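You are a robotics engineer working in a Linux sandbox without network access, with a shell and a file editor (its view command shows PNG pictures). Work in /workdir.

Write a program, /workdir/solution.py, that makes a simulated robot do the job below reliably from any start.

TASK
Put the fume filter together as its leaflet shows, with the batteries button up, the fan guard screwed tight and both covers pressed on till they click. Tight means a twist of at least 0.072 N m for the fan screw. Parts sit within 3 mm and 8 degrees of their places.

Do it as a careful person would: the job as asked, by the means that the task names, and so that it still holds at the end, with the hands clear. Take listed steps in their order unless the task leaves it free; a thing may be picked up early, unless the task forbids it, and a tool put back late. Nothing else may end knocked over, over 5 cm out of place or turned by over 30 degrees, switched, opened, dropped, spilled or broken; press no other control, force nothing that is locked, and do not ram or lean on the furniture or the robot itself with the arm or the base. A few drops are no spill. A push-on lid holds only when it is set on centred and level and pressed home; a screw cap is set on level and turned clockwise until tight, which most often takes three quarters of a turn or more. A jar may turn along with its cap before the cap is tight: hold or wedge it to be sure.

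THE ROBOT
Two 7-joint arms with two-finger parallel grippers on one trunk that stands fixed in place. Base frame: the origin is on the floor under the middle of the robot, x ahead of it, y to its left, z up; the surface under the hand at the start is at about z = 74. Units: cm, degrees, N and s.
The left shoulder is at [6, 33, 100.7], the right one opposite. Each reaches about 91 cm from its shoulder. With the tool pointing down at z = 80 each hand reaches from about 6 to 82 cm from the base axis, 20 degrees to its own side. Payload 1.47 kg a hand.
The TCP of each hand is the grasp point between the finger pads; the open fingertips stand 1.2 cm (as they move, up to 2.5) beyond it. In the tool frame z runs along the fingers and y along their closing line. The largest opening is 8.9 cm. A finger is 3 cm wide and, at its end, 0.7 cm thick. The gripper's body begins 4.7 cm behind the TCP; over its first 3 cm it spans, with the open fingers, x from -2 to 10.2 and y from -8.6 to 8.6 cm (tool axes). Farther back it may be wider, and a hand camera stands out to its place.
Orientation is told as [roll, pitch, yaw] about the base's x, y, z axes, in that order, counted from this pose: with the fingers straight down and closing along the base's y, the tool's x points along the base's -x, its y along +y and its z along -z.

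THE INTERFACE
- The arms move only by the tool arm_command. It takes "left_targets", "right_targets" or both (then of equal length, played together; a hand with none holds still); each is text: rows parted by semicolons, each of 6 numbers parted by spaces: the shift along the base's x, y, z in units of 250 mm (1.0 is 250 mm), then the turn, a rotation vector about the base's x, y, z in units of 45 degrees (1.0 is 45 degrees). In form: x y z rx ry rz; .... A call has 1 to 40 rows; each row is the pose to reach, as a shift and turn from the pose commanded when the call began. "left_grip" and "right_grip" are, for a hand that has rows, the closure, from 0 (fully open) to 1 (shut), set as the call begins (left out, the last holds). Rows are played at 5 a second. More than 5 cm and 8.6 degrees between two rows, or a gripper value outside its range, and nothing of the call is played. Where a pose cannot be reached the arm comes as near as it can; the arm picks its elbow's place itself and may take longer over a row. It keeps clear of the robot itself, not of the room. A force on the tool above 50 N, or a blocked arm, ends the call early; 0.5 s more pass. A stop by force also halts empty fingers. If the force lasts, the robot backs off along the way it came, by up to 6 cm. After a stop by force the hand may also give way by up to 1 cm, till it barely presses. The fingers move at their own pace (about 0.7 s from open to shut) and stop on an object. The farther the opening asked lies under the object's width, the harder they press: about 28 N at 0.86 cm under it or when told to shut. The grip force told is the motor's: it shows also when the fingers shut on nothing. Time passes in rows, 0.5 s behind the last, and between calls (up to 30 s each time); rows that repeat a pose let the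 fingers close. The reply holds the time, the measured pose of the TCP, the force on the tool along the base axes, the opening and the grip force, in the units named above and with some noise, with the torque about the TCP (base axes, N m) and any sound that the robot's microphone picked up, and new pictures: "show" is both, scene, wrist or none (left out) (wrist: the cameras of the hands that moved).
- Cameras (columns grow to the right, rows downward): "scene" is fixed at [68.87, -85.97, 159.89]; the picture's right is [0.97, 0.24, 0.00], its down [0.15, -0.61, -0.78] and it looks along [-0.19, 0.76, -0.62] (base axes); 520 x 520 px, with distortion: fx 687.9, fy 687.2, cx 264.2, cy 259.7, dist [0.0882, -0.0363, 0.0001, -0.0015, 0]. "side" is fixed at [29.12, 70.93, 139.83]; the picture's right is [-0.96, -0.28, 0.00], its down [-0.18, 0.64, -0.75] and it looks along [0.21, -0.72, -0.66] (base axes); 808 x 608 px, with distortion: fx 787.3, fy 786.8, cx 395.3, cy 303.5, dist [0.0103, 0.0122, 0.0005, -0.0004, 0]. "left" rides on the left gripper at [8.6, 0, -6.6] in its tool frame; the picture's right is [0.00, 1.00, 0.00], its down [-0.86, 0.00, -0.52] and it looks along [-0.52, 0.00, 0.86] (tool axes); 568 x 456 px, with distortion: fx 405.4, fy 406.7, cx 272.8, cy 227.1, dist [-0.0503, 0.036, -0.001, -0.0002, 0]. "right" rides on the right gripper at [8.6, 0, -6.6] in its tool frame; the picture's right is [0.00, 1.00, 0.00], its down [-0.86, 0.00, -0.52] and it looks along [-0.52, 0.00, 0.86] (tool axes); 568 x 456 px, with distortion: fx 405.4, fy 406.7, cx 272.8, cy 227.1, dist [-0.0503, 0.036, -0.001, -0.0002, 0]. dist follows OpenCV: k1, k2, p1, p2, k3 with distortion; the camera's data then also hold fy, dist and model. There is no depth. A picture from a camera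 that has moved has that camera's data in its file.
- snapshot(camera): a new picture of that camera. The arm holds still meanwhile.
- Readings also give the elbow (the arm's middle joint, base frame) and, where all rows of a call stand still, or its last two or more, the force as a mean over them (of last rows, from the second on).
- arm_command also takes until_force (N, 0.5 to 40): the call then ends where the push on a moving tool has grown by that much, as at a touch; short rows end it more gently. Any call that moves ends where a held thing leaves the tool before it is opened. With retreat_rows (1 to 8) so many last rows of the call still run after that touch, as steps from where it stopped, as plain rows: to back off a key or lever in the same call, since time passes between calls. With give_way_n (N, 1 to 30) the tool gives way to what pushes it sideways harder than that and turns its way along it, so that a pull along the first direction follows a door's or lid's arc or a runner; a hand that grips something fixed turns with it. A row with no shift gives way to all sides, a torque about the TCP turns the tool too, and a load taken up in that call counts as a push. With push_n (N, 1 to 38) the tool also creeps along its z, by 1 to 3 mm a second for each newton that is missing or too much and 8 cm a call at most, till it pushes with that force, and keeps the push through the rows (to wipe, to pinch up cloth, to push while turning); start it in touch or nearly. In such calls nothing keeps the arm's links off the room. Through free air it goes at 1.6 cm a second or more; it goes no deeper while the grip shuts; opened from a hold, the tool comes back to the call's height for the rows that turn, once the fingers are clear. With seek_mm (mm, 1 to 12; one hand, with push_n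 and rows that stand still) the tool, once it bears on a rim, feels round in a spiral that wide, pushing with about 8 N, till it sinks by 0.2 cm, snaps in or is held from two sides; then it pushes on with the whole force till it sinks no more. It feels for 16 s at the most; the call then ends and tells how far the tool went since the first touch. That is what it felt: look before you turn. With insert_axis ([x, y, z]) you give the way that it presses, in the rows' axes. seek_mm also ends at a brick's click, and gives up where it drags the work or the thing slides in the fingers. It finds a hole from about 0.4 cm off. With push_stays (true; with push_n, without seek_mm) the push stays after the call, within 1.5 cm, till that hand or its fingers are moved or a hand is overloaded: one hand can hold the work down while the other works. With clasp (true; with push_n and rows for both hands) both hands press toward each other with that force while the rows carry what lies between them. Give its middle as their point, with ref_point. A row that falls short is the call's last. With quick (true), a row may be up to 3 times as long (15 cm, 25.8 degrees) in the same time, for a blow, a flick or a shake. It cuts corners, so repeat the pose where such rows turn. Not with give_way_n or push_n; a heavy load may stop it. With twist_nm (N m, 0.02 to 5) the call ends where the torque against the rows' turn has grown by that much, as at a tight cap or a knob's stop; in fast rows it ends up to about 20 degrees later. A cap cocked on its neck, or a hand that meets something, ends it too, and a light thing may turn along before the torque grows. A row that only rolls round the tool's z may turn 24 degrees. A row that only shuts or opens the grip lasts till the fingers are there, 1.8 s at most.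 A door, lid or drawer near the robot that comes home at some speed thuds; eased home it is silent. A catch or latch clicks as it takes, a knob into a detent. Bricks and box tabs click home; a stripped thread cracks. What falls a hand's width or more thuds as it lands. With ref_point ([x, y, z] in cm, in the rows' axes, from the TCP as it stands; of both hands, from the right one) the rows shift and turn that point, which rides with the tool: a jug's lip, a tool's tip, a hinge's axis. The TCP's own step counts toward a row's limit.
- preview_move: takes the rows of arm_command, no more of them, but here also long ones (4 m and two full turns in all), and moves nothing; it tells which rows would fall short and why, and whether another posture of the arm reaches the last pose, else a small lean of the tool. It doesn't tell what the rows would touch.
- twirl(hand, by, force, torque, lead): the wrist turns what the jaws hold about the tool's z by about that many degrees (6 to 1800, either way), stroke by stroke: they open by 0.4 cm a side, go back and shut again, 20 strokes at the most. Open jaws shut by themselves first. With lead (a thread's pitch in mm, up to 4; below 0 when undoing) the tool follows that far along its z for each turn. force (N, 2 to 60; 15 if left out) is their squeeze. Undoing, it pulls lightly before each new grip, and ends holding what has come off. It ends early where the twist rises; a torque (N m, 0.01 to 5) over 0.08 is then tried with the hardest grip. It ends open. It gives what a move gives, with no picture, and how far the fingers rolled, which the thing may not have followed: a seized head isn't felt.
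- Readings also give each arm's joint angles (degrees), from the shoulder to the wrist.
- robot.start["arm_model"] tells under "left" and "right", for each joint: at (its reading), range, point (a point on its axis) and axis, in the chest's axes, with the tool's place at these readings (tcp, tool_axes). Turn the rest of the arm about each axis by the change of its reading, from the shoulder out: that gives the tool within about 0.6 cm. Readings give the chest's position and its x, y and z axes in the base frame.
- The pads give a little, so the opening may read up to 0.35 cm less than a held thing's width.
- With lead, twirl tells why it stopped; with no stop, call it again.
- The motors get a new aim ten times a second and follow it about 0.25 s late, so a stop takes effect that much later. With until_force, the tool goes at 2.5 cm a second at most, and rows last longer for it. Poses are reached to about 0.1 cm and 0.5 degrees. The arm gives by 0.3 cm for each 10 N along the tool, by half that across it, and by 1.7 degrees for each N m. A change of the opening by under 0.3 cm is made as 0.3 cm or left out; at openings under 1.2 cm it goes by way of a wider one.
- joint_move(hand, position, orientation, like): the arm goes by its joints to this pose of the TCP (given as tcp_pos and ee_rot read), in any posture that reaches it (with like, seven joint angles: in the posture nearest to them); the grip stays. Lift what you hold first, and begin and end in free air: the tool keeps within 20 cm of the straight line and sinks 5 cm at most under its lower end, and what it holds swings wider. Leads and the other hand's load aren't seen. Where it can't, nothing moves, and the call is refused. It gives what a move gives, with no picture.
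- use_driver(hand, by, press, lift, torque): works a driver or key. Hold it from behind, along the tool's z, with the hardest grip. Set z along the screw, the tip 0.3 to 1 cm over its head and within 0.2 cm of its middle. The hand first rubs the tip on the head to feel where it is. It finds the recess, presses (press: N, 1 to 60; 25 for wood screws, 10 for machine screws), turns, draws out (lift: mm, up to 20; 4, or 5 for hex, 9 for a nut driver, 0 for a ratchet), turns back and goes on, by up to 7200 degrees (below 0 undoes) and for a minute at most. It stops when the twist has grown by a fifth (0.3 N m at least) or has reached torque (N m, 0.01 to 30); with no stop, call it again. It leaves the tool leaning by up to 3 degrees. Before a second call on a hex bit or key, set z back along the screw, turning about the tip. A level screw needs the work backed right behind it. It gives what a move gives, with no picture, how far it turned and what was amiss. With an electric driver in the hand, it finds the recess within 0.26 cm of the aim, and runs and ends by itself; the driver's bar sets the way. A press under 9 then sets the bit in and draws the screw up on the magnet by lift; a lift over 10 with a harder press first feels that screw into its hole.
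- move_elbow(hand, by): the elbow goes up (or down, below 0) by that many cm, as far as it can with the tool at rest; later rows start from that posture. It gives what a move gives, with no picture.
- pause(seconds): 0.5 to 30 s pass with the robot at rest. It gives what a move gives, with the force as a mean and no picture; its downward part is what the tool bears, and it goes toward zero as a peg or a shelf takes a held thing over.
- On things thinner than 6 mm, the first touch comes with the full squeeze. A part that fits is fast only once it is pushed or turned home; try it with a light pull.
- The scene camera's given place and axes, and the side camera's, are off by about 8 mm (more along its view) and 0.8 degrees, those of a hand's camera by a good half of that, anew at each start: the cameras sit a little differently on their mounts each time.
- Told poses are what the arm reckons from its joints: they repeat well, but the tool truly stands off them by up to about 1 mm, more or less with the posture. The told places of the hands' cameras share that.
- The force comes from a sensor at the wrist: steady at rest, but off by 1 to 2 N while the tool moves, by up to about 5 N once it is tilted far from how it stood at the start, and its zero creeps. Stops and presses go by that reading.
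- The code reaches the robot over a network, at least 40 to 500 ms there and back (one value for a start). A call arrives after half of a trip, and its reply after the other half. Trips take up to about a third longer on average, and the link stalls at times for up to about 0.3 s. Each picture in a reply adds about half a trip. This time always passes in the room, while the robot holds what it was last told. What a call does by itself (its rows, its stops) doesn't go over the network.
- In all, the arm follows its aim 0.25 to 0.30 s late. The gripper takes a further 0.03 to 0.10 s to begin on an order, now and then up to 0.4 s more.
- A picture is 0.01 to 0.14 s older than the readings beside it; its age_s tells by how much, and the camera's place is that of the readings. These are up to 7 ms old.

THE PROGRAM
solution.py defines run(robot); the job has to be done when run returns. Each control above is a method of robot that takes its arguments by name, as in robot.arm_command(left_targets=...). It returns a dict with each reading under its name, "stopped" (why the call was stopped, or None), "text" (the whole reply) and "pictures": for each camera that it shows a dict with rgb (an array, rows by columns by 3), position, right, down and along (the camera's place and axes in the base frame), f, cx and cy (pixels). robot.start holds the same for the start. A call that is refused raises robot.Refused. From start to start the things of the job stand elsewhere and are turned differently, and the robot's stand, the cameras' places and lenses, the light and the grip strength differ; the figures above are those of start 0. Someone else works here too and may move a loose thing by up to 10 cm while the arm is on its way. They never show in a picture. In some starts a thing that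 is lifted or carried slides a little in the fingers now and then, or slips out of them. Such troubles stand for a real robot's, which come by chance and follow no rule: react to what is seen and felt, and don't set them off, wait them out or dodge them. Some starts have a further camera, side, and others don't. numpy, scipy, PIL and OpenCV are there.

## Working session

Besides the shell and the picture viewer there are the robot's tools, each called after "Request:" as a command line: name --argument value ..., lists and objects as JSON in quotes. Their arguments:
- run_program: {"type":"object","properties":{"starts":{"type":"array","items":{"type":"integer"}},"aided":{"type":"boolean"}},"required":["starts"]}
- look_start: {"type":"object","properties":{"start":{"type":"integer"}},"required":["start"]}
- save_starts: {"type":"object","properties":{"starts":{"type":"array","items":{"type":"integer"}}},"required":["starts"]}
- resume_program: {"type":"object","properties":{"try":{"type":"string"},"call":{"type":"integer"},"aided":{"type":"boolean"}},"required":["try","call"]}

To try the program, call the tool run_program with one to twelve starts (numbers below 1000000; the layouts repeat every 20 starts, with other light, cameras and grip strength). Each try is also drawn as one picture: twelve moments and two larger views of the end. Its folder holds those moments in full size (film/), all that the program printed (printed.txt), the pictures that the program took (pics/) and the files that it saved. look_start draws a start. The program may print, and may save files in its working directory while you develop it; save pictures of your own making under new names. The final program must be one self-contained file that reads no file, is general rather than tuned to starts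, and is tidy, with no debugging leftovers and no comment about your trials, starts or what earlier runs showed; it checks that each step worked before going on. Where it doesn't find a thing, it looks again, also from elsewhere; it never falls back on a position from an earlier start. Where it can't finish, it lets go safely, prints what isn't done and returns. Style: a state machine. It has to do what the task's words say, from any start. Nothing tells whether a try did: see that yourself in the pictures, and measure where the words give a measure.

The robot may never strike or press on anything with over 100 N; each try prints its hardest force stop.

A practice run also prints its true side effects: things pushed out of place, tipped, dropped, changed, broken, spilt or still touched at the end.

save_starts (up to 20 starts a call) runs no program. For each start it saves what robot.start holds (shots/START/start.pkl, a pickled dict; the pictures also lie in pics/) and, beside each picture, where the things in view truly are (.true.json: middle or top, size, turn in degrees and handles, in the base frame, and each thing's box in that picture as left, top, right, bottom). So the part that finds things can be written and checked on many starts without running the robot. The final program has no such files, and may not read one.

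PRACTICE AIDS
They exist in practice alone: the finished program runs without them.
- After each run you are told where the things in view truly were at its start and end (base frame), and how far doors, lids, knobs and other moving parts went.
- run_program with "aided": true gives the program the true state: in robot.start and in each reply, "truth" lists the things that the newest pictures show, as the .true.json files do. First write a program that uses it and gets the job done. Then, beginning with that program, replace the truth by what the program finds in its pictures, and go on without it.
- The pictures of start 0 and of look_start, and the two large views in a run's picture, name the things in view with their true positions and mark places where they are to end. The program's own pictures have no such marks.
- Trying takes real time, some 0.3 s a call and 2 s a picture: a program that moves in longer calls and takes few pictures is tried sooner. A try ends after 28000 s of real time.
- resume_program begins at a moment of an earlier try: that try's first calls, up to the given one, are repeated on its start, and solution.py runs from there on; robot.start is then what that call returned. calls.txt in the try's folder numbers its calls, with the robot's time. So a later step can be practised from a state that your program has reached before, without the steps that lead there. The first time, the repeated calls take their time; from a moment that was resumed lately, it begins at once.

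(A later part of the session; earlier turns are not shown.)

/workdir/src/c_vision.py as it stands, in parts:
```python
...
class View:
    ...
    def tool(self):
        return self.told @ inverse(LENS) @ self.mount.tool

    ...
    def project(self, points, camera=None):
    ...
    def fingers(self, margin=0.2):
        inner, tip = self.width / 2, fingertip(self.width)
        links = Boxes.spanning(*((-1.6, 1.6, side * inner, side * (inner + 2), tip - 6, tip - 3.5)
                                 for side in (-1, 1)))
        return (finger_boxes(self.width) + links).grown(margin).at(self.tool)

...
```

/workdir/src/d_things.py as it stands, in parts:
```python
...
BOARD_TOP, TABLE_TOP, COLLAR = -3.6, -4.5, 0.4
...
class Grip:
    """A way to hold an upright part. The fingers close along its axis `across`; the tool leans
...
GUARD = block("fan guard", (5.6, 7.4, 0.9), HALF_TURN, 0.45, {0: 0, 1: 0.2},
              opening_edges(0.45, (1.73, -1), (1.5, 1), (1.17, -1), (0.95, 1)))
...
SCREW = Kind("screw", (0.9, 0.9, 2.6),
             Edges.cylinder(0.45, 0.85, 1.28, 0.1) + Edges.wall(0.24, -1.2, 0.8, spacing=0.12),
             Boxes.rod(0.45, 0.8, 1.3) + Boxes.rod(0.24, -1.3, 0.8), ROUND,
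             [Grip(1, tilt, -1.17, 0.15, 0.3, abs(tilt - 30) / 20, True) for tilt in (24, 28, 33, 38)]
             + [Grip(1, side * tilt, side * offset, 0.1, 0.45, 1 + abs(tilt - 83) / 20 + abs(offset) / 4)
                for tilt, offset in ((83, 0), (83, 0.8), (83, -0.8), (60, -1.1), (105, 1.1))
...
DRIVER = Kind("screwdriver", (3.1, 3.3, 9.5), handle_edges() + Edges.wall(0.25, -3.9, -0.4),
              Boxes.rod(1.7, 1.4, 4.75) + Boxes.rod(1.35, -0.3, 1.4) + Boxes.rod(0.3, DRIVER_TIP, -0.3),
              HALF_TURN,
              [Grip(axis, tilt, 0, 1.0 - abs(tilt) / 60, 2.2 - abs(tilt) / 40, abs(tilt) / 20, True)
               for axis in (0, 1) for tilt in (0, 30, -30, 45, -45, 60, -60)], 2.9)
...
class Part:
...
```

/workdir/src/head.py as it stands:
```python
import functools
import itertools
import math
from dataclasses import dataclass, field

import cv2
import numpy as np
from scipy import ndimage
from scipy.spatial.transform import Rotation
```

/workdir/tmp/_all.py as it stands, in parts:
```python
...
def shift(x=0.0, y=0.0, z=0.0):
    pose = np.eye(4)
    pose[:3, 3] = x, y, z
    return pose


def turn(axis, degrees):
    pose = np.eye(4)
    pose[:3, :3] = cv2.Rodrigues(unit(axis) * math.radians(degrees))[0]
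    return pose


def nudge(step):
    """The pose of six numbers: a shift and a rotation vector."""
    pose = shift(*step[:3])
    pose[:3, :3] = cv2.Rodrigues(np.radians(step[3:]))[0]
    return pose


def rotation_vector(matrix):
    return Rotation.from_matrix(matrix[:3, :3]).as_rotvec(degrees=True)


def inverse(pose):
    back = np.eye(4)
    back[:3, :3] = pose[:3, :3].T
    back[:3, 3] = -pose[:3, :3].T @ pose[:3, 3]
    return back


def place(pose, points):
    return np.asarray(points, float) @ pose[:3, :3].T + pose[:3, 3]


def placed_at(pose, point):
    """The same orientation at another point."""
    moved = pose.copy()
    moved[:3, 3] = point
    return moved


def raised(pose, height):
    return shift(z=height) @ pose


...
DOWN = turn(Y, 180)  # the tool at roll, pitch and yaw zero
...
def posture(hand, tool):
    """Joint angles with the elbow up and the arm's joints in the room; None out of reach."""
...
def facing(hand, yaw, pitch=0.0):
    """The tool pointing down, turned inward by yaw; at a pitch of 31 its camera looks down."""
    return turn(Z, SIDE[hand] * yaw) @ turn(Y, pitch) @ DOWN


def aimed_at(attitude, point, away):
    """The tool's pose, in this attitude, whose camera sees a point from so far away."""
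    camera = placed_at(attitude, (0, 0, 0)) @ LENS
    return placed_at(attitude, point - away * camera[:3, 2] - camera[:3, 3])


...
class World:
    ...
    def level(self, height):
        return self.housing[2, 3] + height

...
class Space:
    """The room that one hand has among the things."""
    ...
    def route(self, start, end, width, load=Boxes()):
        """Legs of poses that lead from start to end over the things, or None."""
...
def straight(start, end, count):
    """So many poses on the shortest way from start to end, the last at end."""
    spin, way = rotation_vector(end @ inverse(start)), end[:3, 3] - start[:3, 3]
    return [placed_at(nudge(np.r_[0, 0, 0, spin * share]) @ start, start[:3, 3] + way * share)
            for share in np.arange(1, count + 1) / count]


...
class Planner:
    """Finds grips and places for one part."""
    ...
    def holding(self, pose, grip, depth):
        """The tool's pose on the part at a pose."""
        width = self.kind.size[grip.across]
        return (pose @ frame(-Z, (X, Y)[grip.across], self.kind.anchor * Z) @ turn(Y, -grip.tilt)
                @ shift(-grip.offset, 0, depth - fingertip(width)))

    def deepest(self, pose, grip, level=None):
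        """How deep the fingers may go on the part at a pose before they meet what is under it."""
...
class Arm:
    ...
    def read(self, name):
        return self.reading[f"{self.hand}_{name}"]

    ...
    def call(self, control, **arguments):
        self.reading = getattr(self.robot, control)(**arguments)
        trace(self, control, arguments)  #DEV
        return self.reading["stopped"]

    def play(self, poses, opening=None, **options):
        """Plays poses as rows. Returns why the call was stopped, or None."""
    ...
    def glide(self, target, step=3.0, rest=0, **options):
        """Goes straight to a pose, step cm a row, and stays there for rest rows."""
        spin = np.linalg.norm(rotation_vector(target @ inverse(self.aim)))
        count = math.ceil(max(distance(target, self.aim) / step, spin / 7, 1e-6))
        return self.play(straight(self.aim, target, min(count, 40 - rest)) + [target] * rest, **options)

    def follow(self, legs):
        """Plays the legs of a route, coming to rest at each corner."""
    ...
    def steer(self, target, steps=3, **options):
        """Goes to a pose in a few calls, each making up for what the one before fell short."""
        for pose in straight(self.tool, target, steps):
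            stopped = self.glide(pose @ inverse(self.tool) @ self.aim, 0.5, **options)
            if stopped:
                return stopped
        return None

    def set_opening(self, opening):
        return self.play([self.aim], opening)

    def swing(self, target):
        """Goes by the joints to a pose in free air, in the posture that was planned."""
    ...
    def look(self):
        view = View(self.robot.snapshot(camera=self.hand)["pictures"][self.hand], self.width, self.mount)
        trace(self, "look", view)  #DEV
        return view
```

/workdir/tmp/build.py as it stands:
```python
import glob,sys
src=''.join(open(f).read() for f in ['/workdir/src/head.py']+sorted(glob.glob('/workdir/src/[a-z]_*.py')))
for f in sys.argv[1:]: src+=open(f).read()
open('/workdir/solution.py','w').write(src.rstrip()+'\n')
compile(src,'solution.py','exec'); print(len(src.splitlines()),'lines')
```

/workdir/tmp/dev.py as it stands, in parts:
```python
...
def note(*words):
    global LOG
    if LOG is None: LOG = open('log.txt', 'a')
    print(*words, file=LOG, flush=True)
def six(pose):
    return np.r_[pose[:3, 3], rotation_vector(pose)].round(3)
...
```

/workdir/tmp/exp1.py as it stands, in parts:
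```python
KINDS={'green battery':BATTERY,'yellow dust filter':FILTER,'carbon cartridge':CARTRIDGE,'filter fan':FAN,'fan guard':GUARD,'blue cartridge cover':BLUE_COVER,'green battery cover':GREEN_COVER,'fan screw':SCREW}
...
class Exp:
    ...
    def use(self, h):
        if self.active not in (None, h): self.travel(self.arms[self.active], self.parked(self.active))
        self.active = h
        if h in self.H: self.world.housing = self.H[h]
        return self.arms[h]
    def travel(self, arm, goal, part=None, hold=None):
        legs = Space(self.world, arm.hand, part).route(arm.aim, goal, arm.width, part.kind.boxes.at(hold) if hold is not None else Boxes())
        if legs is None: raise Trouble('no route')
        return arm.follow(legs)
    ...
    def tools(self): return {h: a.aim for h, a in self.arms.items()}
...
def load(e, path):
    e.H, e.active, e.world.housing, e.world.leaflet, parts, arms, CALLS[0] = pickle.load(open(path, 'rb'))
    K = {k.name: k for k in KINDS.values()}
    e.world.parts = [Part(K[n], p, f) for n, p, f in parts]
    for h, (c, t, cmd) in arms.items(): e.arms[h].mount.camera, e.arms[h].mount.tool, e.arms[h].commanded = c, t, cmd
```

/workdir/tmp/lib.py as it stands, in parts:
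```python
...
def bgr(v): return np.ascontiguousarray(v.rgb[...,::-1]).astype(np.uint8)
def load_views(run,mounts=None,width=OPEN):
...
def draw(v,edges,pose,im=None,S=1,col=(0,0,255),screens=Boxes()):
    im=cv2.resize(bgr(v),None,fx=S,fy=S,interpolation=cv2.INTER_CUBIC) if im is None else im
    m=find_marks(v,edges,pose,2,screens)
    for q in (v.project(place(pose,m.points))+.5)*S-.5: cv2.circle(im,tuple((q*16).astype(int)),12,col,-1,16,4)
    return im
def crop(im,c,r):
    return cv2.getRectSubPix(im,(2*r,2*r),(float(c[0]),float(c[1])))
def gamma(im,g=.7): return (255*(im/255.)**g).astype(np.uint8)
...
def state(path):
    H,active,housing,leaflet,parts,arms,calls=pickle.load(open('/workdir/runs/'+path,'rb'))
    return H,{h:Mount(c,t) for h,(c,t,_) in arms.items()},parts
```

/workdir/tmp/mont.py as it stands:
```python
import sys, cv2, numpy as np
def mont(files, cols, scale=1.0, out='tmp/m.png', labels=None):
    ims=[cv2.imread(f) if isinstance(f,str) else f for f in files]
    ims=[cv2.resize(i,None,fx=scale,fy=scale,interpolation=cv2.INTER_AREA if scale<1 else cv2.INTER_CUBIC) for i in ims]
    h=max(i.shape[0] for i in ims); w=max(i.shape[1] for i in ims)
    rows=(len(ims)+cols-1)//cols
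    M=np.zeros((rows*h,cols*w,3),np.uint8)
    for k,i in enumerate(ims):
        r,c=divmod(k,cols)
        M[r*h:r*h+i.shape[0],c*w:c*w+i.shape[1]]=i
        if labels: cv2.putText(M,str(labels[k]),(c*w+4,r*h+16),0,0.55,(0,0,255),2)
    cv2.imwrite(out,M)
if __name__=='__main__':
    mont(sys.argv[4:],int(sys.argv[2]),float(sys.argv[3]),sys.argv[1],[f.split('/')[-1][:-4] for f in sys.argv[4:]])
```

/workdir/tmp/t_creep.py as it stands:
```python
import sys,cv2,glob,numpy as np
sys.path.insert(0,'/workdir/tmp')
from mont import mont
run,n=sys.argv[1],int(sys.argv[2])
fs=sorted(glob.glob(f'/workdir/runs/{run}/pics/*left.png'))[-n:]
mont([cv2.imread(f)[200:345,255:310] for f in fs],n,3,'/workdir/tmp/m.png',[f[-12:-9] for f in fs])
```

```bash
cd /workdir; cut -c1-250 runs/013_start4/log.txt | grep -av "look\|arm_comma.* {} \|^\$" 
```

```text
  #146 t=257.6 r arm_comma n=1 {'right_grip': 0.0} p=[61.54, 2.05, 87.67] r=[0.2, 0.2, -0.1] f=[-0.2, 0.5, -0.2] w=8.88 j3=-100.6  
screw fits [(0.96, [50.385, 2.681, 82.318]), (0.85, [50.474, 3.098, 81.357]), (0.73, [50.395, 2.692, -103.629]), (0.56, [50.708, 3.063, 96.509])]
plan left True [  50.65     4.645   77.691   89.907 -102.849   41.924] [ 56.669   2.063  83.055  -0.144 146.938   0.068] 2.7
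  #150 t=265.6 l arm_comma n=1 {'left_grip': 0.696} p=[27.97, 49.93, 105.06] r=[0.0, 0.1, 59.9] f=[0.7, -0.9, 0.0] w=2.72 j3=-37.8  
seen [ 0.053 -0.022  0.136  1.077  0.443 -0.   ] 0.62 63
  #153 t=274.2 l arm_comma n=5 {'until_force': 4} p=[50.72, 4.79, 78.69] r=[-0.1, 50.6, 81.1] f=[0.0, -1.0, -0.4] w=2.72 j3=-118.4  
  #156 t=278.3 l arm_comma n=6 {'until_force': 2} p=[50.83, 4.88, 77.67] r=[0.6, 50.4, 81.7] f=[-0.4, -1.1, 0.0] w=2.72 j3=-119.7  row 6 (left hand): the force on the tool changed by as much as was asked 
touch [-0.071 -0.099 -0.07  -0.167 -0.038 -0.172] -0.009855299015029573
  #157 t=279.8 l arm_comma n=1 {'left_grip': 1.0} p=[50.8, 4.78, 77.65] r=[0.6, 50.4, 81.7] f=[-0.1, -0.9, -0.3] w=0.88 j3=-119.7  
hold [  -0.599    0.       3.087    0.301 -146.962   -0.089]
in hand [ 0.132 -0.006  0.148 -0.369 -0.311  0.24 ] 0.68 23
guard [ 5.482  0.037  1.273  0.09   0.12  -0.017] 0.91 192
  #165 t=291.7 l arm_comma n=4 {'until_force': 2} p=[56.64, 2.02, 84.11] r=[-0.4, -32.7, 0.5] f=[1.8, -0.1, 0.5] w=0.88 j3=-120.1  row 2 (left hand): the force on the tool changed by as much as was asked 
inserted [-0.121  0.01  -0.091 -0.031  0.094  0.124] 0.1418282770649455
  #167 t=293.4 l arm_comma n=1 {'left_grip': 0.798} p=[56.66, 2.01, 84.11] r=[-0.4, -32.7, 1.0] f=[1.8, -0.3, 0.3] w=1.76 j3=-120.1  
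SAVED 170 screw
screw fits [(0.78, [48.381, -14.689, 88.828]), (0.65, [48.351, -15.03, -96.47]), (0.62, [48.336, -14.891, -90.046]), (0.52, [48.207, -14.712, 76.029])]
plan left True [ 48.425 -12.509  77.601  93.033 -94.956  48.431] [ 63.222   0.283  83.248 -77.434 133.771  19.284] 2.7
  #175 t=310.5 l arm_comma n=1 {'left_grip': 0.696} p=[27.91, 50.03, 105.02] r=[0.0, -0.1, 60.5] f=[0.7, -0.7, -0.1] w=2.68 j3=-41.2  
seen [-0.038 -0.024 -0.058  1.096 -0.242 -0.   ] 0.71 63
  #178 t=319.9 l arm_comma n=6 {'until_force': 4} p=[48.38, -12.58, 78.62] r=[0.3, 54.6, 88.4] f=[-0.3, -1.2, -0.3] w=2.68 j3=-115.3  
  #181 t=324.0 l arm_comma n=6 {'until_force': 2} p=[48.45, -12.61, 77.6] r=[0.6, 55.1, 88.1] f=[0.0, -1.4, 0.0] w=2.68 j3=-115.4  row 5 (left hand): the force on the tool changed by as much as was asked 
touch [-0.01   0.025  0.011 -0.224  0.346 -0.075] -0.014765263365390524
  #182 t=325.4 l arm_comma n=1 {'left_grip': 1.0} p=[48.45, -12.61, 77.6] r=[0.7, 55.1, 88.2] f=[0.1, -1.2, -0.3] w=0.88 j3=-115.4  
hold [  -0.698   -0.       3.129    0.306 -152.346   -0.075]
in hand [ 0.108  0.007  0.1   -0.648  0.351  0.344] 0.87 20
guard [ 5.374  0.003  1.203  0.01   0.033 -0.33 ] 0.96 29
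  #190 t=336.9 l arm_comma n=4 {'until_force': 2} p=[59.27, -2.79, 83.86] r=[4.6, 1.8, 59.3] f=[1.0, -0.9, -0.3] w=0.88 j3=-89.5  
inserted [ 4.117  1.762 -2.036 -5.013 29.8    2.428] -0.1630013640471759
  #192 t=338.7 l arm_comma n=1 {'left_grip': 0.798} p=[59.28, -2.77, 83.88] r=[4.6, 1.8, 59.3] f=[1.0, -0.9, -0.2] w=1.76 j3=-89.5  
SAVED 195 screw
  #197 t=347.1 r arm_comma n=1 {'right_grip': 0.314} p=[28.02, -50.0, 105.03] r=[-0.3, 0.0, -60.1] f=[0.1, 0.4, 0.6] w=6.08 j3=-40.1  
driver [26.443 -9.579  1.156 -0.125 -0.236  9.467] 0.5585489626283999 108
  #203 t=356.6 r arm_comma n=4 {'until_force': 4} p=[51.99, -18.87, 82.73] r=[0.0, -0.4, -80.5] f=[0.2, 0.2, 0.5] w=6.08 j3=-98.1  
  #204 t=358.1 r arm_comma n=1 {'right_grip': 1.0} p=[52.01, -18.86, 82.76] r=[0.0, -0.4, -80.5] f=[0.3, 0.3, 0.3] w=3.36 j3=-98.0  
hold [  -0.014    0.       3.117   -0.    -179.597   -0.   ]
SAVED 207 driver lifted
guard [ 5.538 -0.032  1.259 -0.038  0.356 -0.064] 0.99 356
  #214 t=389.3 r use_drive n=1 {'by': 3600, 'press': 10, 'lift': 4, 'torque': 0.1} p=[58.83, 2.06, 87.67] r=[0.7, 0.2, -94.2] f=[0.3, -0.1, 1.0] w=3.36 j3=-110.1 has grown 
: [[1.0, 0.0, 0.0], [0.0, 1.0, 0.0], [0.0, 0.0, 1.0]]
turned: 0.0
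stopped: the twist has grown
tip [ 5.465 -2.625  1.303]
SAVED 217 driven
guard [ 5.369 -0.01   1.137  0.421  0.048 -0.112] 0.33 356
  #224 t=460.9 r use_drive n=1 {'by': 3600, 'press': 10, 'lift': 4, 'torque': 0.1} p=[62.05, 1.19, 88.3] r=[-0.3, 5.6, -132.7] f=[0.3, -0.3, 0.5] w=3.36 j3=-94.1 s found no recess 
: [[1.0, 0.0, 0.0], [0.0, 1.0, 0.0], [0.0, 0.0, 1.0]]
turned: 0.0
stopped: the bit has found no recess
tip [5.777 1.002 1.968]
SAVED 227 driven
  #234 t=471.9 r arm_comma n=8 {'until_force': 4} p=[52.02, -18.82, 86.05] r=[-0.1, -0.3, -80.3] f=[0.0, 0.1, 0.3] w=3.36 j3=-82.9  row 2 (right hand): the force on the tool changed by as much as was asked 
back 3.2900037581217987
  #235 t=473.1 r arm_comma n=1 {'right_grip': 0.438} p=[51.96, -18.86, 86.05] r=[0.3, -0.6, -80.3] f=[0.3, 0.3, 0.4] w=4.96 j3=-82.8  
SAVED 237 driver back
```

```bash
cd /workdir; grep -a "^  #18[4-9]\|^  #16[0-4]" runs/013_start4/log.txt | cut -c1-220; python3 - <<'E'
import sys; sys.path.insert(0,'tmp')
from mont import mont
import cv2,glob
fs=sorted(glob.glob('runs/013_start4/pics/*t.png'))[-21:]
fs=fs[1:6]+fs[8:9]+fs[13:19]
mont([cv2.imread(f)[90:400,120:440] for f in fs],6,0.85,'tmp/m.png',[f[-13:] for f in fs])
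E
```

```text
  #160 look left w=0.88
  #161 t=287.7 l arm_comma n=1 {} p=[56.6, 2.0, 84.77] r=[-0.1, -33.4, 0.3] f=[1.9, -0.8, 0.1] w=0.88 j3=-119.7  
  #162 t=288.8 l arm_comma n=1 {} p=[56.59, 2.0, 84.52] r=[-0.4, -32.7, 0.5] f=[1.5, -0.6, 0.3] w=0.88 j3=-119.7  
  #163 t=289.8 l arm_comma n=1 {} p=[56.61, 2.02, 84.34] r=[-0.4, -32.7, 0.5] f=[1.6, -0.4, 0.0] w=0.88 j3=-119.9  
  #164 look left w=0.88
  #184 t=330.4 l arm_comma n=21 {} p=[58.24, -4.0, 85.01] r=[6.1, 8.1, 58.8] f=[0.4, -0.8, -0.5] w=0.88 j3=-91.9  
  #185 look left w=0.88
  #186 t=332.2 l arm_comma n=5 {} p=[58.63, -3.53, 84.96] r=[5.5, 6.0, 58.8] f=[0.5, -0.7, -0.5] w=0.88 j3=-90.7  
  #187 t=333.5 l arm_comma n=8 {} p=[58.87, -3.24, 84.97] r=[5.2, 4.2, 58.8] f=[0.1, -0.6, -0.1] w=0.88 j3=-91.4  
  #188 t=334.7 l arm_comma n=12 {} p=[59.19, -2.79, 84.84] r=[4.6, 1.7, 59.3] f=[0.5, -0.8, -0.5] w=0.88 j3=-88.9  
  #189 look left w=0.88
```

View /workdir/tmp/m.png

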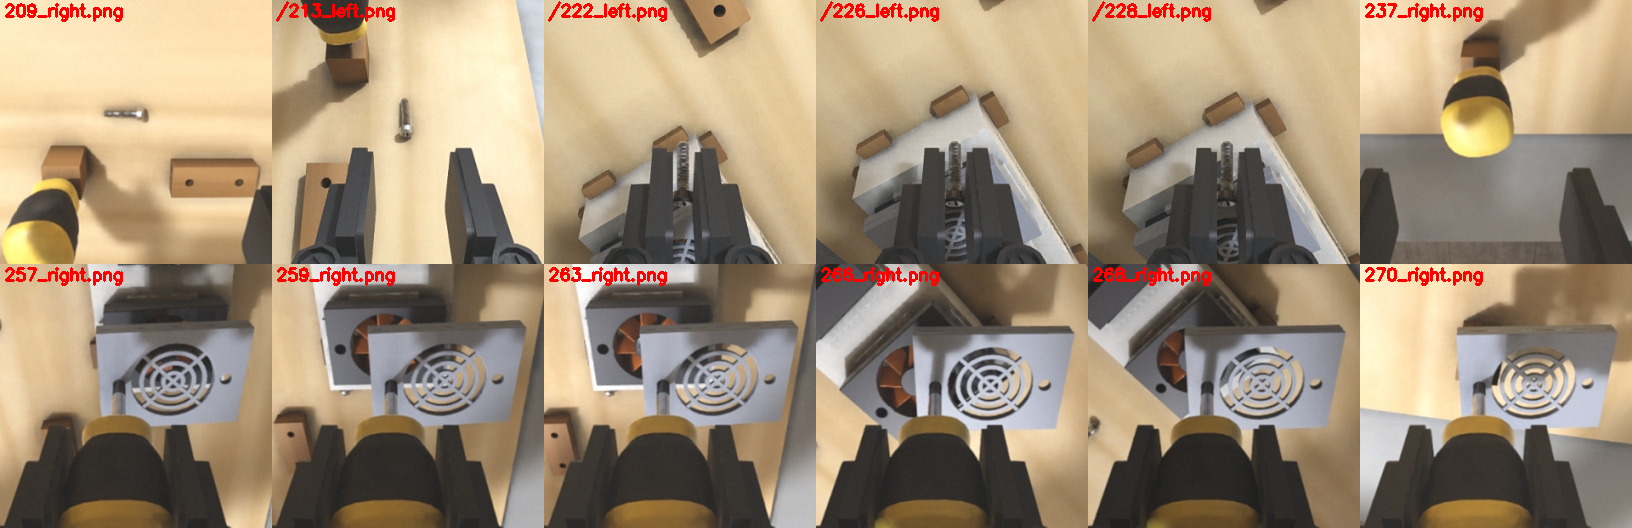

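```bash
cd /workdir/tmp; cat > t_s2.py <<'E'
from lib import *
H,M,parts=state('013_start4/state_170.pkl'); H=H['left']
V=[v for v in load_views('013_start4',M,.88) if 185<int(v.name[:3])<206]
print([v.name for v in V])
hold=nudge([-0.599,0.,3.087,0.301,-146.962,-0.089])
ims=[]
for v in V[1:5]:
    S=5
    im=gamma(cv2.resize(bgr(v),None,fx=S,fy=S,interpolation=2))
    im=draw(v,SCREW.edges,v.tool@hold,im,S,screens=v.fingers(0))
    for z in (-1.3,): 
        q=v.project(place(v.tool@hold,z*Z))*S; cv2.circle(im,tuple(q.astype(int)+2),3,(0,255,0),-1)
    im=draw(v,GUARD.edges,H@shift(5.482,.037,1.273),im,S,(255,0,0),v.fingers(0))
    ims.append(crop(im,np.array([282,262])*S,200))
mont(ims,4,1,'m.png')
E
python3 t_s2.py; sed -n '/Readings give the chest/p' /dev/null; python3 - <<'E'
import pickle
s=pickle.load(open('/workdir/shots/4/start.pkl','rb'))
for j in s['arm_model']['left']['joints'] if 'joints' in s['arm_model']['left'] else s['arm_model']['left'].items(): print(j)
E
```

```text
['186l', '195l', '199l', '201l', '203l', '205l']
('at', [51.7, -25.12, -38.88, 122.8, -15.85, 77.71, -160.95])
('range', [[-175.0, 175.0], [-116.0, 118.0], [-175.0, 175.0], [-3.0, 181.0], [-175.0, 175.0], [-95.0, 178.0], [-175.0, 175.0]])
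('point', [[6.0, 33.0, 0.0], [6.0, 33.0, 0.0], [-1.71, 42.76, 26.53], [3.17, 41.9, 28.26], [37.0, 32.48, 28.27], [37.0, 32.48, 28.27], [44.18, 30.0, 18.57]])
('axis', [[0.0, 0.0, -1.0], [0.7847, 0.6198, 0.0], [0.2632, -0.3332, -0.9054], [0.2587, 0.9285, -0.2665], [-0.9238, 0.3184, 0.2126], [0.326, 0.9454, 0.0004], [-0.0003, -0.0003, 1.0]])
('slides', [False, False, False, False, False, False, False])
('tcp', [44.19, 30.01, 3.59])
('tool_axes', [[-1.0, -0.0004, -0.0003], [-0.0004, 1.0, 0.0003], [0.0003, 0.0003, -1.0]])
```

View /workdir/tmp/m.png

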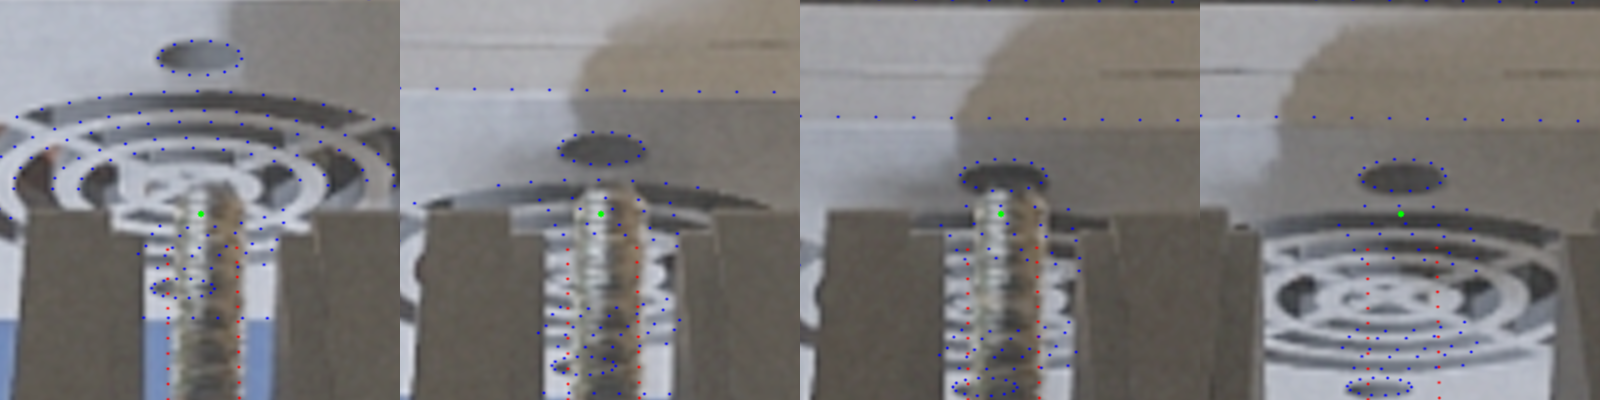

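```bash
cd /workdir; cat > tmp/run3.py <<'E'
def run(robot):
    e = Exp(robot)
    KINDS['d'] = DRIVER
    load(e, '/workdir/runs/013_start4/state_170.pkl')
    arm = e.use('left'); w = e.world; arm.commanded = arm.told
    r = e.arms['right']
    hole = place(w.housing, (5.5, -2.7, 2.2))
    e.travel(r, aimed_at(turn(Z, 90) @ turn(Y, -30) @ DOWN, hole - 3 * Y, 19)); r.look()
    for k in range(4):
        arm.call('pause', seconds=.5); note(arm.read('mean force'))
        arm.glide(raised(arm.aim, -.25), .15, until_force=3); arm.look(); r.look()
    arm.set_opening(1.8); arm.look(); r.look()
E
python3 tmp/build.py tmp/dev.py tmp/exp1.py tmp/run3.py
```

```text
1252 lines
```

Request:
resume_program --try "013_start4" --call 165

```text
start 4: the program ran to its end; ended at 314 s after 21 calls; force stops 0; side effects: none; picture: runs/014_start4/film.png
truly, at the start (base frame, cm): green battery middle [53.9, 17.4, 77.5], turned 15.0 degrees; green battery middle [47.7, 19.2, 77.5], turned 31.0 degrees; yellow dust filter middle [55.5, 34.0, 77.5], turned -90.0 degrees; carbon cartridge middle [48.0, 12.3, 77.5], turned -90.0 degrees; carbon cartridge middle [62.1, 35.4, 77.5], turned -41.0 degrees; filter fan middle [42.9, 1.9, 75.6], turned -71.0 degrees; fan guard middle [68.2, -20.1, 75.3], turned -108.0 degrees; fan screw middle [50.4, 2.6, 75.2], turned -30.0 degrees; fan screw middle [48.4, -15.1, 75.2], turned -21.0 degrees; green battery cover middle [63.9, 27.5, 76.1], turned 121.0 degrees; blue cartridge cover middle [42.9, 26.2, 76.1], turned -64.0 degrees; stubby screwdriver middle [52.0, -18.6, 79.7], turned 95.0 degrees; fume filter parts board middle [56.0, 7.5, 75.9], turned -90.0 degrees; fume filter housing middle [61.5,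 7.5, 76.9], turned -90.0 degrees; folded teal t-shirt middle [57.6, 59.1, 76.9], turned -89.0 degrees; folded teal t-shirt middle [59.3, 59.6, 74.9], turned -91.0 degrees
truly, at the end (base frame, cm): green battery middle [60.3, 15.0, 77.9], turned 13.0 degrees; green battery middle [62.7, 15.0, 77.9], turned -59.0 degrees; yellow dust filter middle [61.5, 12.0, 77.9], turned -90.0 degrees; carbon cartridge middle [61.4, 10.1, 77.9], turned -90.0 degrees; carbon cartridge middle [61.4, 7.9, 77.9], turned -90.0 degrees; filter fan middle [61.5, 2.1, 79.2], turned -90.0 degrees; fan guard middle [61.4, 2.0, 79.8], turned -90.0 degrees; fan screw middle [50.8, 3.2, 75.2], turned -25.0 degrees; fan screw middle [48.3, -15.1, 75.2], turned -21.0 degrees; green battery cover middle [63.8, 27.6, 76.1], turned 120.0 degrees; blue cartridge cover middle [42.8, 26.3, 76.1], turned -64.0 degrees; fume filter parts board middle [55.9, 7.6, 75.9], turned -90.0 degrees; fume filter housing middle [61.4, 7.6, 76.9], turned -90.0 degrees; stubby screwdriver middle [51.9, -18.6, 79.7], turned 95.0 degrees; fume filter leaflet middle [85.5, 10.4, 87.3], turned -88.0 degrees
```

```bash
cd /workdir; cut -c1-200 runs/014_start4/log.txt | grep -av "look"; python3 - <<'E'
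import sys; sys.path.insert(0,'tmp')
from mont import mont
import cv2,glob
fs=sorted(glob.glob('runs/014_start4/pics/*right.png'))[-6:]
gs=sorted(glob.glob('runs/014_start4/pics/*left.png'))[-5:]
mont([cv2.imread(f)[210:330,215:335] for f in fs+gs[:1]+gs],6,2.3,'tmp/m.png',[f[-13:] for f in fs+gs[:1]+gs])
E
```

```text
  #171 t=296.2 r arm_comma n=32 {} p=[58.74, -6.92, 88.45] r=[-0.3, -29.9, 89.8] f=[1.0, 0.8, 0.6] w=8.88 j3=-125.8  
  #173 t=298.0 l pause n=1 {'seconds': 0.5} p=[52.0, 4.36, 82.82] r=[0.2, 30.6, 67.5] f=[-0.1, -1.2, -0.2] w=0.0 j3=-124.5  
[-0.03, -1.09, -0.11]
  #174 t=299.3 l arm_comma n=2 {'until_force': 3} p=[52.03, 4.36, 82.54] r=[0.2, 30.6, 67.5] f=[0.0, -0.9, -0.3] w=0.0 j3=-124.7  
  #177 t=301.6 l pause n=1 {'seconds': 0.5} p=[52.03, 4.35, 82.55] r=[0.2, 30.6, 67.5] f=[0.0, -0.9, -0.3] w=0.0 j3=-124.7  
[-0.01, -0.96, -0.31]
  #178 t=302.8 l arm_comma n=2 {'until_force': 3} p=[52.02, 4.36, 82.28] r=[0.2, 30.6, 67.5] f=[-0.3, -0.9, -0.4] w=0.0 j3=-124.9  
  #181 t=305.2 l pause n=1 {'seconds': 0.5} p=[52.01, 4.36, 82.28] r=[0.2, 30.6, 67.5] f=[-0.3, -0.9, -0.4] w=0.0 j3=-124.9  
[-0.23, -1.0, -0.38]
  #182 t=306.5 l arm_comma n=2 {'until_force': 3} p=[52.03, 4.37, 82.07] r=[0.2, 30.6, 67.5] f=[-0.3, -1.0, -0.5] w=0.0 j3=-125.1  
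  #185 t=308.9 l pause n=1 {'seconds': 0.5} p=[52.02, 4.37, 82.06] r=[0.2, 30.6, 67.5] f=[-0.2, -0.9, -0.6] w=0.0 j3=-125.1  
[-0.27, -1.02, -0.53]
  #186 t=310.1 l arm_comma n=2 {'until_force': 3} p=[52.04, 4.36, 81.81] r=[0.2, 30.6, 67.5] f=[-0.2, -1.1, 0.1] w=0.0 j3=-125.3  
  #189 t=312.4 l arm_comma n=1 {'left_grip': 0.798} p=[52.03, 4.35, 81.81] r=[0.2, 30.6, 67.5] f=[-0.3, -1.1, 0.4] w=1.8 j3=-125.3  
```

View /workdir/tmp/m.png

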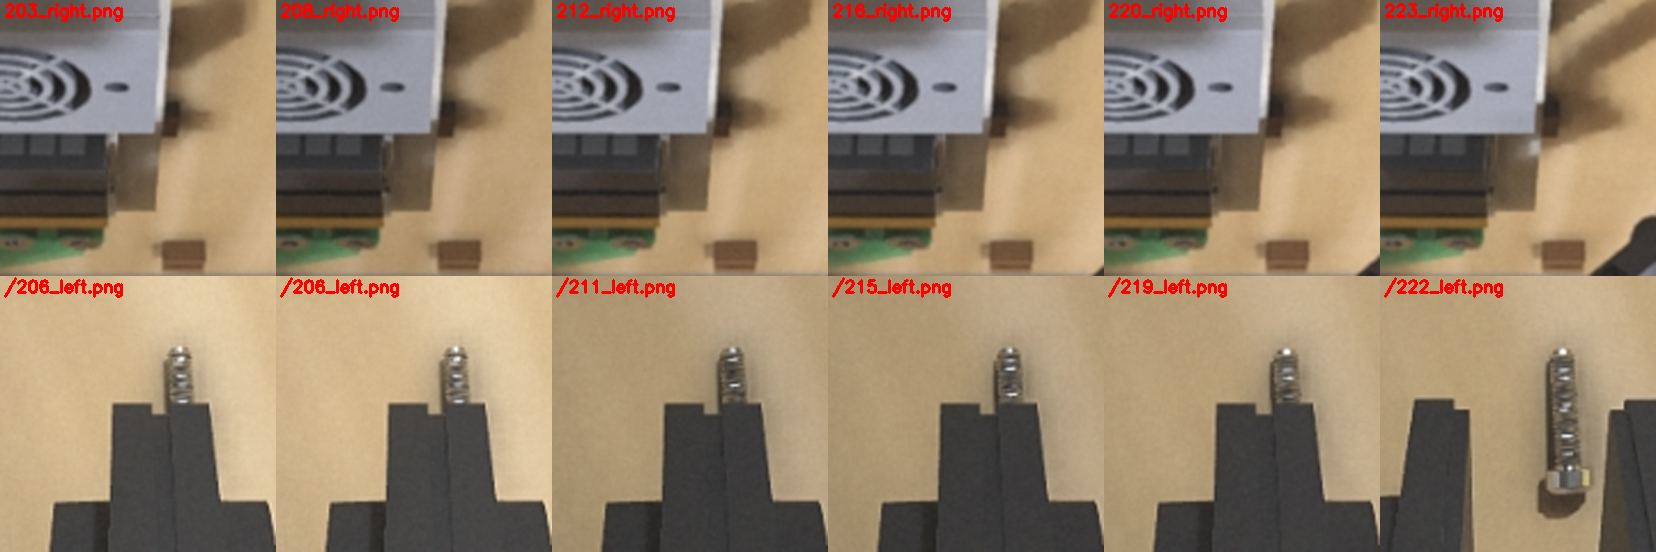

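```bash
cd /workdir; paste <(sed -n '144,166p' runs/013_start4/calls.txt) <(sed -n '144,166p' runs/014_start4/calls.txt) <(sed -n '144,166p' runs/009_start4/calls.txt); cat runs/014_start4/printed.txt | head; ls runs/014_start4/pics | tail -32 | tr '\n' ' '; grep -a "^  #15[6-9]" runs/013_start4/log.txt | cut -c1-160
```

```text
144 255.8 s arm_command	144 255.8 s arm_command	144 255.8 s arm_command
145 256.2 s snapshot	145 256.2 s snapshot	145 256.2 s snapshot
146 257.6 s arm_command	146 257.6 s arm_command	
147 259.3 s arm_command	147 259.3 s arm_command	
148 259.7 s snapshot	148 259.7 s snapshot	
149 264.2 s arm_command	149 264.2 s arm_command	
150 265.6 s arm_command	150 265.6 s arm_command	
151 269.7 s arm_command	151 269.7 s arm_command	
152 270.1 s snapshot	152 270.1 s snapshot	
153 274.2 s arm_command	153 274.2 s arm_command	
154 275.2 s arm_command	154 275.2 s arm_command	
155 276.3 s arm_command	155 276.3 s arm_command	
156 278.3 s arm_command	156 278.3 s arm_command	
157 279.8 s arm_command	157 279.8 s arm_command	
158 281.0 s arm_command	158 281.0 s arm_command	
159 286.1 s arm_command	159 283.0 s arm_command	
160 286.4 s snapshot	160 283.3 s snapshot	
161 287.7 s arm_command	161 284.6 s arm_command	
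162 288.8 s arm_command	162 285.6 s arm_command	
163 289.8 s arm_command	163 286.7 s arm_command	
164 290.1 s snapshot	164 287.0 s snapshot	
165 291.7 s arm_command	165 288.9 s arm_command	
166 292.0 s snapshot	166 296.2 s arm_command	
203_right.json 203_right.png 206_left.json 206_left.png 208_right.json 208_right.png 211_left.json 211_left.png 212_right.json 212_right.png 215_left.json 215_left.png 216_right.json 216_right.png 219_left.json 219_left.png 220_right.json 220_right.png 222_left.json 222_left.png 223_right.json 223_right.png   #156 t=278.3 l arm_comma n=6 {'until_force': 2} p=[50.83, 4.88, 77.67] r=[0.6, 50.4, 81.7] f=[-0.4, -1.1, 0.0] w=2.72 j3=-119.7  row 6 (left hand): the force 
  #157 t=279.8 l arm_comma n=1 {'left_grip': 1.0} p=[50.8, 4.78, 77.65] r=[0.6, 50.4, 81.7] f=[-0.1, -0.9, -0.3] w=0.88 j3=-119.7  
  #158 t=281.0 l arm_comma n=2 {} p=[50.76, 4.84, 80.64] r=[0.7, 50.4, 81.7] f=[-0.6, -1.1, -0.6] w=0.88 j3=-116.3  
  #159 t=286.1 l arm_comma n=21 {} p=[56.58, 2.01, 85.05] r=[-0.1, -33.4, 0.3] f=[1.6, -0.7, 0.3] w=0.88 j3=-119.5  
```

```bash
cd /workdir; cat > tmp/run3.py <<'E'
def run(robot):
    e = Exp(robot)
    KINDS['d'] = DRIVER
    load(e, '/workdir/runs/013_start4/state_170.pkl')
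    arm = e.use('left'); w = e.world; arm.commanded = arm.told
    P = shift(50.385, 2.681, w.level(BOARD_TOP)) @ turn(Z, 82) @ SCREW.rest
    pl = Planner(w, Part(SCREW, P), e.tools())
    g = Grip(1, TILT, OFF, .1, .6)
    take = pl.holding(P, g, pl.deepest(P, g)); note(six(take), pl.deepest(P, g))
    arm.glide(raised(take, 5)); arm.glide(raised(take, 1)); arm.steer(raised(take, .4), 2)
    arm.glide(raised(arm.aim, -.8), .15, until_force=3)
    arm.set_opening(SQ); arm.look()
    arm.glide(raised(arm.aim, 7), 2); a = arm.aim
    b = placed_at(turn(Z, -40) @ a @ turn(Y, -25), a[:3, 3] + (-3, 5, 2))
    for k in range(10):
        s = arm.play(straight(a, b, 8) + [b] + straight(b, a, 8) + [a]); arm.look()
        if s: break
TILT, OFF, SQ = 83, 0, 0
E
python3 tmp/build.py tmp/dev.py tmp/exp1.py tmp/run3.py
```

```text
1258 lines
```

Request:
resume_program --try "013_start4" --call 152

```text
start 4: the program ran to its end; ended at 326 s after 26 calls; force stops 0; side effects: none; picture: runs/015_start4/film.png
truly, at the start (base frame, cm): green battery middle [53.9, 17.4, 77.5], turned 15.0 degrees; green battery middle [47.7, 19.2, 77.5], turned 31.0 degrees; yellow dust filter middle [55.5, 34.0, 77.5], turned -90.0 degrees; carbon cartridge middle [48.0, 12.3, 77.5], turned -90.0 degrees; carbon cartridge middle [62.1, 35.4, 77.5], turned -41.0 degrees; filter fan middle [42.9, 1.9, 75.6], turned -71.0 degrees; fan guard middle [68.2, -20.1, 75.3], turned -108.0 degrees; fan screw middle [50.4, 2.6, 75.2], turned -30.0 degrees; fan screw middle [48.4, -15.1, 75.2], turned -21.0 degrees; green battery cover middle [63.9, 27.5, 76.1], turned 121.0 degrees; blue cartridge cover middle [42.9, 26.2, 76.1], turned -64.0 degrees; stubby screwdriver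 middle [52.0, -18.6, 79.7], turned 95.0 degrees; fume filter parts board middle [56.0, 7.5, 75.9], turned -90.0 degrees; fume filter housing middle [61.5, 7.5, 76.9], turned -90.0 degrees; folded teal t-shirt middle [57.6, 59.1, 76.9], turned -89.0 degrees; folded teal t-shirt middle [59.3, 59.6, 74.9], turned -91.0 degrees
truly, at the end (base frame, cm): green battery middle [60.3, 15.0, 77.9], turned 13.0 degrees; green battery middle [62.7, 15.0, 77.9], turned -59.0 degrees; yellow dust filter middle [61.5, 12.0, 77.9], turned -90.0 degrees; carbon cartridge middle [61.4, 10.1, 77.9], turned -90.0 degrees; carbon cartridge middle [61.4, 7.9, 77.9], turned -90.0 degrees; filter fan middle [61.5, 2.1, 79.2], turned -90.0 degrees; fan guard middle [61.4, 2.0, 79.8], turned -90.0 degrees; fan screw middle [45.7, 5.1, 75.2], turned -177.0 degrees; fan screw middle [48.3, -15.1, 75.2], turned -21.0 degrees; green battery cover middle [63.8, 27.6, 76.1], turned 120.0 degrees; blue cartridge cover middle [42.8, 26.3, 76.1], turned -64.0 degrees; fume filter parts board middle [55.9, 7.6, 75.9], turned -90.0 degrees; fume filter housing middle [61.4, 7.6, 76.9], turned -90.0 degrees; stubby screwdriver middle [51.9, -18.6, 79.7], turned 95.0 degrees; fume filter leaflet middle [85.5, 10.4, 87.3], turned -88.0 degrees
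```

```bash
cd /workdir; cut -c1-200 runs/015_start4/log.txt | grep -av "look"; sed -i 's/\[200:345,255:310\]/[200:345,255:305]/' tmp/t_creep.py; python3 tmp/t_creep.py 015_start4 11
```

```text
[  50.53     3.713   77.4    118.091 -135.848   -0.   ] 0.45975008493377345
  #171 t=272.8 l arm_comma n=8 {} p=[50.58, 3.74, 82.43] r=[0.3, -0.2, 82.2] f=[0.5, -0.4, -0.4] w=2.72 j3=-135.5  
  #172 t=274.0 l arm_comma n=2 {} p=[50.6, 3.71, 78.47] r=[0.3, -0.1, 82.1] f=[1.1, -1.1, -0.1] w=2.72 j3=-132.7  
  #173 t=275.1 l arm_comma n=1 {} p=[50.48, 3.72, 78.15] r=[-0.2, 0.0, 82.0] f=[0.4, -0.3, -0.2] w=2.72 j3=-131.5  
  #174 t=276.2 l arm_comma n=1 {} p=[50.63, 3.63, 77.75] r=[0.2, 0.0, 82.1] f=[0.6, -1.0, -0.2] w=2.72 j3=-130.3  
  #175 t=278.0 l arm_comma n=6 {'until_force': 3} p=[50.59, 3.69, 77.43] r=[0.3, -0.1, 82.1] f=[0.6, -1.3, 0.2] w=2.72 j3=-126.7  row 5 (left hand): the force on the tool changed by as much as was ask
  #176 t=279.4 l arm_comma n=1 {'left_grip': 1.0} p=[50.6, 3.71, 77.44] r=[0.3, -0.1, 82.1] f=[0.9, -1.0, 0.4] w=0.92 j3=-126.7  
  #178 t=281.6 l arm_comma n=4 {} p=[50.57, 3.77, 84.38] r=[0.3, -0.2, 82.1] f=[0.7, -0.7, -0.5] w=0.92 j3=-118.4  
  #179 t=286.1 l arm_comma n=18 {} p=[50.6, 3.7, 84.45] r=[0.1, 0.1, 82.1] f=[0.6, -0.5, -0.4] w=0.92 j3=-118.5  
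  #181 t=291.1 l arm_comma n=18 {} p=[50.59, 3.67, 84.41] r=[0.0, 0.2, 82.2] f=[0.5, -0.5, -0.2] w=0.92 j3=-118.7  
  #183 t=296.2 l arm_comma n=18 {} p=[50.58, 3.68, 84.43] r=[0.3, 0.2, 82.2] f=[0.9, 0.5, -0.6] w=0.92 j3=-118.1  
  #185 t=301.1 l arm_comma n=18 {} p=[50.59, 3.7, 84.43] r=[0.3, 0.1, 82.2] f=[0.7, -0.4, 0.0] w=0.92 j3=-118.2  
  #187 t=306.1 l arm_comma n=18 {} p=[50.53, 3.72, 84.41] r=[0.1, 0.1, 82.4] f=[0.6, -0.4, -0.3] w=0.92 j3=-118.5  
  #189 t=311.1 l arm_comma n=18 {} p=[50.59, 3.63, 84.4] r=[0.2, -0.1, 82.2] f=[0.7, -0.9, 0.0] w=0.92 j3=-119.3  
  #191 t=316.1 l arm_comma n=18 {} p=[50.59, 3.71, 84.39] r=[0.1, -0.1, 82.1] f=[0.5, -0.5, -0.2] w=0.92 j3=-118.4  
  #193 t=321.0 l arm_comma n=18 {} p=[50.6, 3.68, 84.43] r=[0.2, 0.1, 82.1] f=[0.9, -0.6, -0.1] w=0.92 j3=-118.5  
  #195 t=325.3 l arm_comma n=18 {} p=[49.44, 5.5, 85.15] r=[-1.9, -9.4, 67.8] f=[1.3, -0.3, -0.6] w=0.0 j3=-117.4  row 15 (left hand): the held thing left the tool {'heard': 'thud'}
```

View /workdir/tmp/m.png

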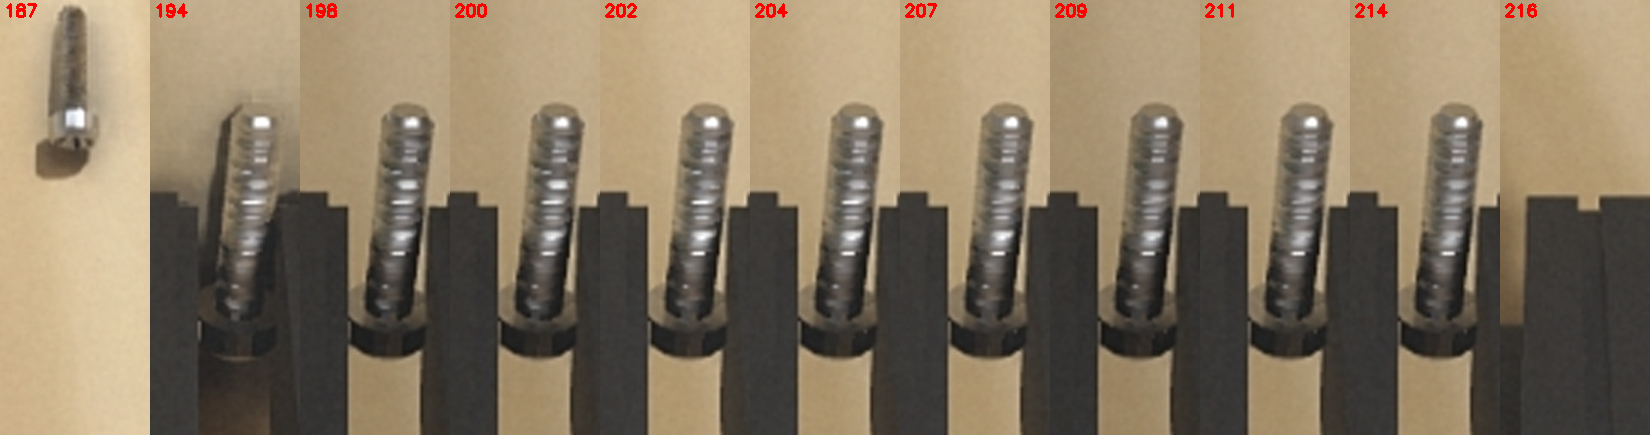

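```bash
cd /workdir; cat > tmp/run3.py <<'E'
def rows(arm, poses):
    poses = [pose @ inverse(arm.mount.tool) for pose in poses]
    return ";".join(" ".join(f"{v:.5f}" for v in np.r_[(p[:3, 3] - arm.commanded[:3, 3]) / 25, rotation_vector(p @ inverse(arm.commanded)) / 45]) for p in poses)
def run(robot):
    e = Exp(robot)
    KINDS['d'] = DRIVER
    load(e, '/workdir/runs/013_start4/state_170.pkl')
    arm = e.use('left'); w = e.world; arm.commanded = arm.told
    put = nudge([63.222, 0.283, 85.248, -77.434, 133.771, 19.284])
    e.travel(arm, placed_at(facing('left', 60), (50, 0, 95)))
    note(posture('left', put))
    legs = Space(w, 'left').route(arm.aim, put, 1)
    note(robot.preview_move(left_targets=rows(arm, sum(legs, [])))['text'])
    arm.follow(legs); note(arm.reading['text'])
    arm.glide(raised(arm.aim, 12))
    arm.swing(raised(put, 12)); note(arm.read('joint angles'), arm.read('elbow'))
    arm.glide(put); note(arm.read('joint angles'), arm.read('elbow'))
    arm.play([put] * 10); note(arm.read('joint angles'), arm.read('elbow'))
E
python3 tmp/build.py tmp/dev.py tmp/exp1.py tmp/run3.py
```

```text
1258 lines
```

Request:
resume_program --try "013_start4" --call 152

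```text
start 4: the program ran to its end; ended at 286 s after 7 calls; force stops 0; side effects: none; picture: runs/016_start4/film.png
truly, at the start (base frame, cm): green battery middle [53.9, 17.4, 77.5], turned 15.0 degrees; green battery middle [47.7, 19.2, 77.5], turned 31.0 degrees; yellow dust filter middle [55.5, 34.0, 77.5], turned -90.0 degrees; carbon cartridge middle [48.0, 12.3, 77.5], turned -90.0 degrees; carbon cartridge middle [62.1, 35.4, 77.5], turned -41.0 degrees; filter fan middle [42.9, 1.9, 75.6], turned -71.0 degrees; fan guard middle [68.2, -20.1, 75.3], turned -108.0 degrees; fan screw middle [50.4, 2.6, 75.2], turned -30.0 degrees; fan screw middle [48.4, -15.1, 75.2], turned -21.0 degrees; green battery cover middle [63.9, 27.5, 76.1], turned 121.0 degrees; blue cartridge cover middle [42.9, 26.2, 76.1], turned -64.0 degrees; stubby screwdriver middle [52.0, -18.6, 79.7], turned 95.0 degrees; fume filter parts board middle [56.0, 7.5, 75.9], turned -90.0 degrees; fume filter housing middle [61.5, 7.5, 76.9], turned -90.0 degrees; folded teal t-shirt middle [57.6, 59.1, 76.9], turned -89.0 degrees; folded teal t-shirt middle [59.3, 59.6, 74.9], turned -91.0 degrees
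truly, at the end (base frame, cm): green battery middle [60.3, 15.0, 77.9], turned 13.0 degrees; green battery middle [62.7, 15.0, 77.9], turned -59.0 degrees; yellow dust filter middle [61.5, 12.0, 77.9], turned -90.0 degrees; carbon cartridge middle [61.4, 10.1, 77.9], turned -90.0 degrees; carbon cartridge middle [61.4, 7.9, 77.9], turned -90.0 degrees; filter fan middle [61.5, 2.1, 79.2], turned -90.0 degrees; fan guard middle [61.4, 2.0, 79.8], turned -90.0 degrees; fan screw middle [50.3, 2.6, 75.2], turned -30.0 degrees; fan screw middle [48.3, -15.1, 75.2], turned -21.0 degrees; green battery cover middle [63.8, 27.6, 76.1], turned 120.0 degrees; blue cartridge cover middle [42.8, 26.3, 76.1], turned -64.0 degrees; fume filter housing middle [61.4, 7.6, 76.9], turned -90.0 degrees; fume filter parts board middle [55.9, 7.6, 75.9], turned -90.0 degrees; stubby screwdriver middle [51.9, -18.6, 79.7], turned 95.0 degrees; fume filter leaflet middle [85.5, 10.4, 87.3], turned -88.0 degrees
```

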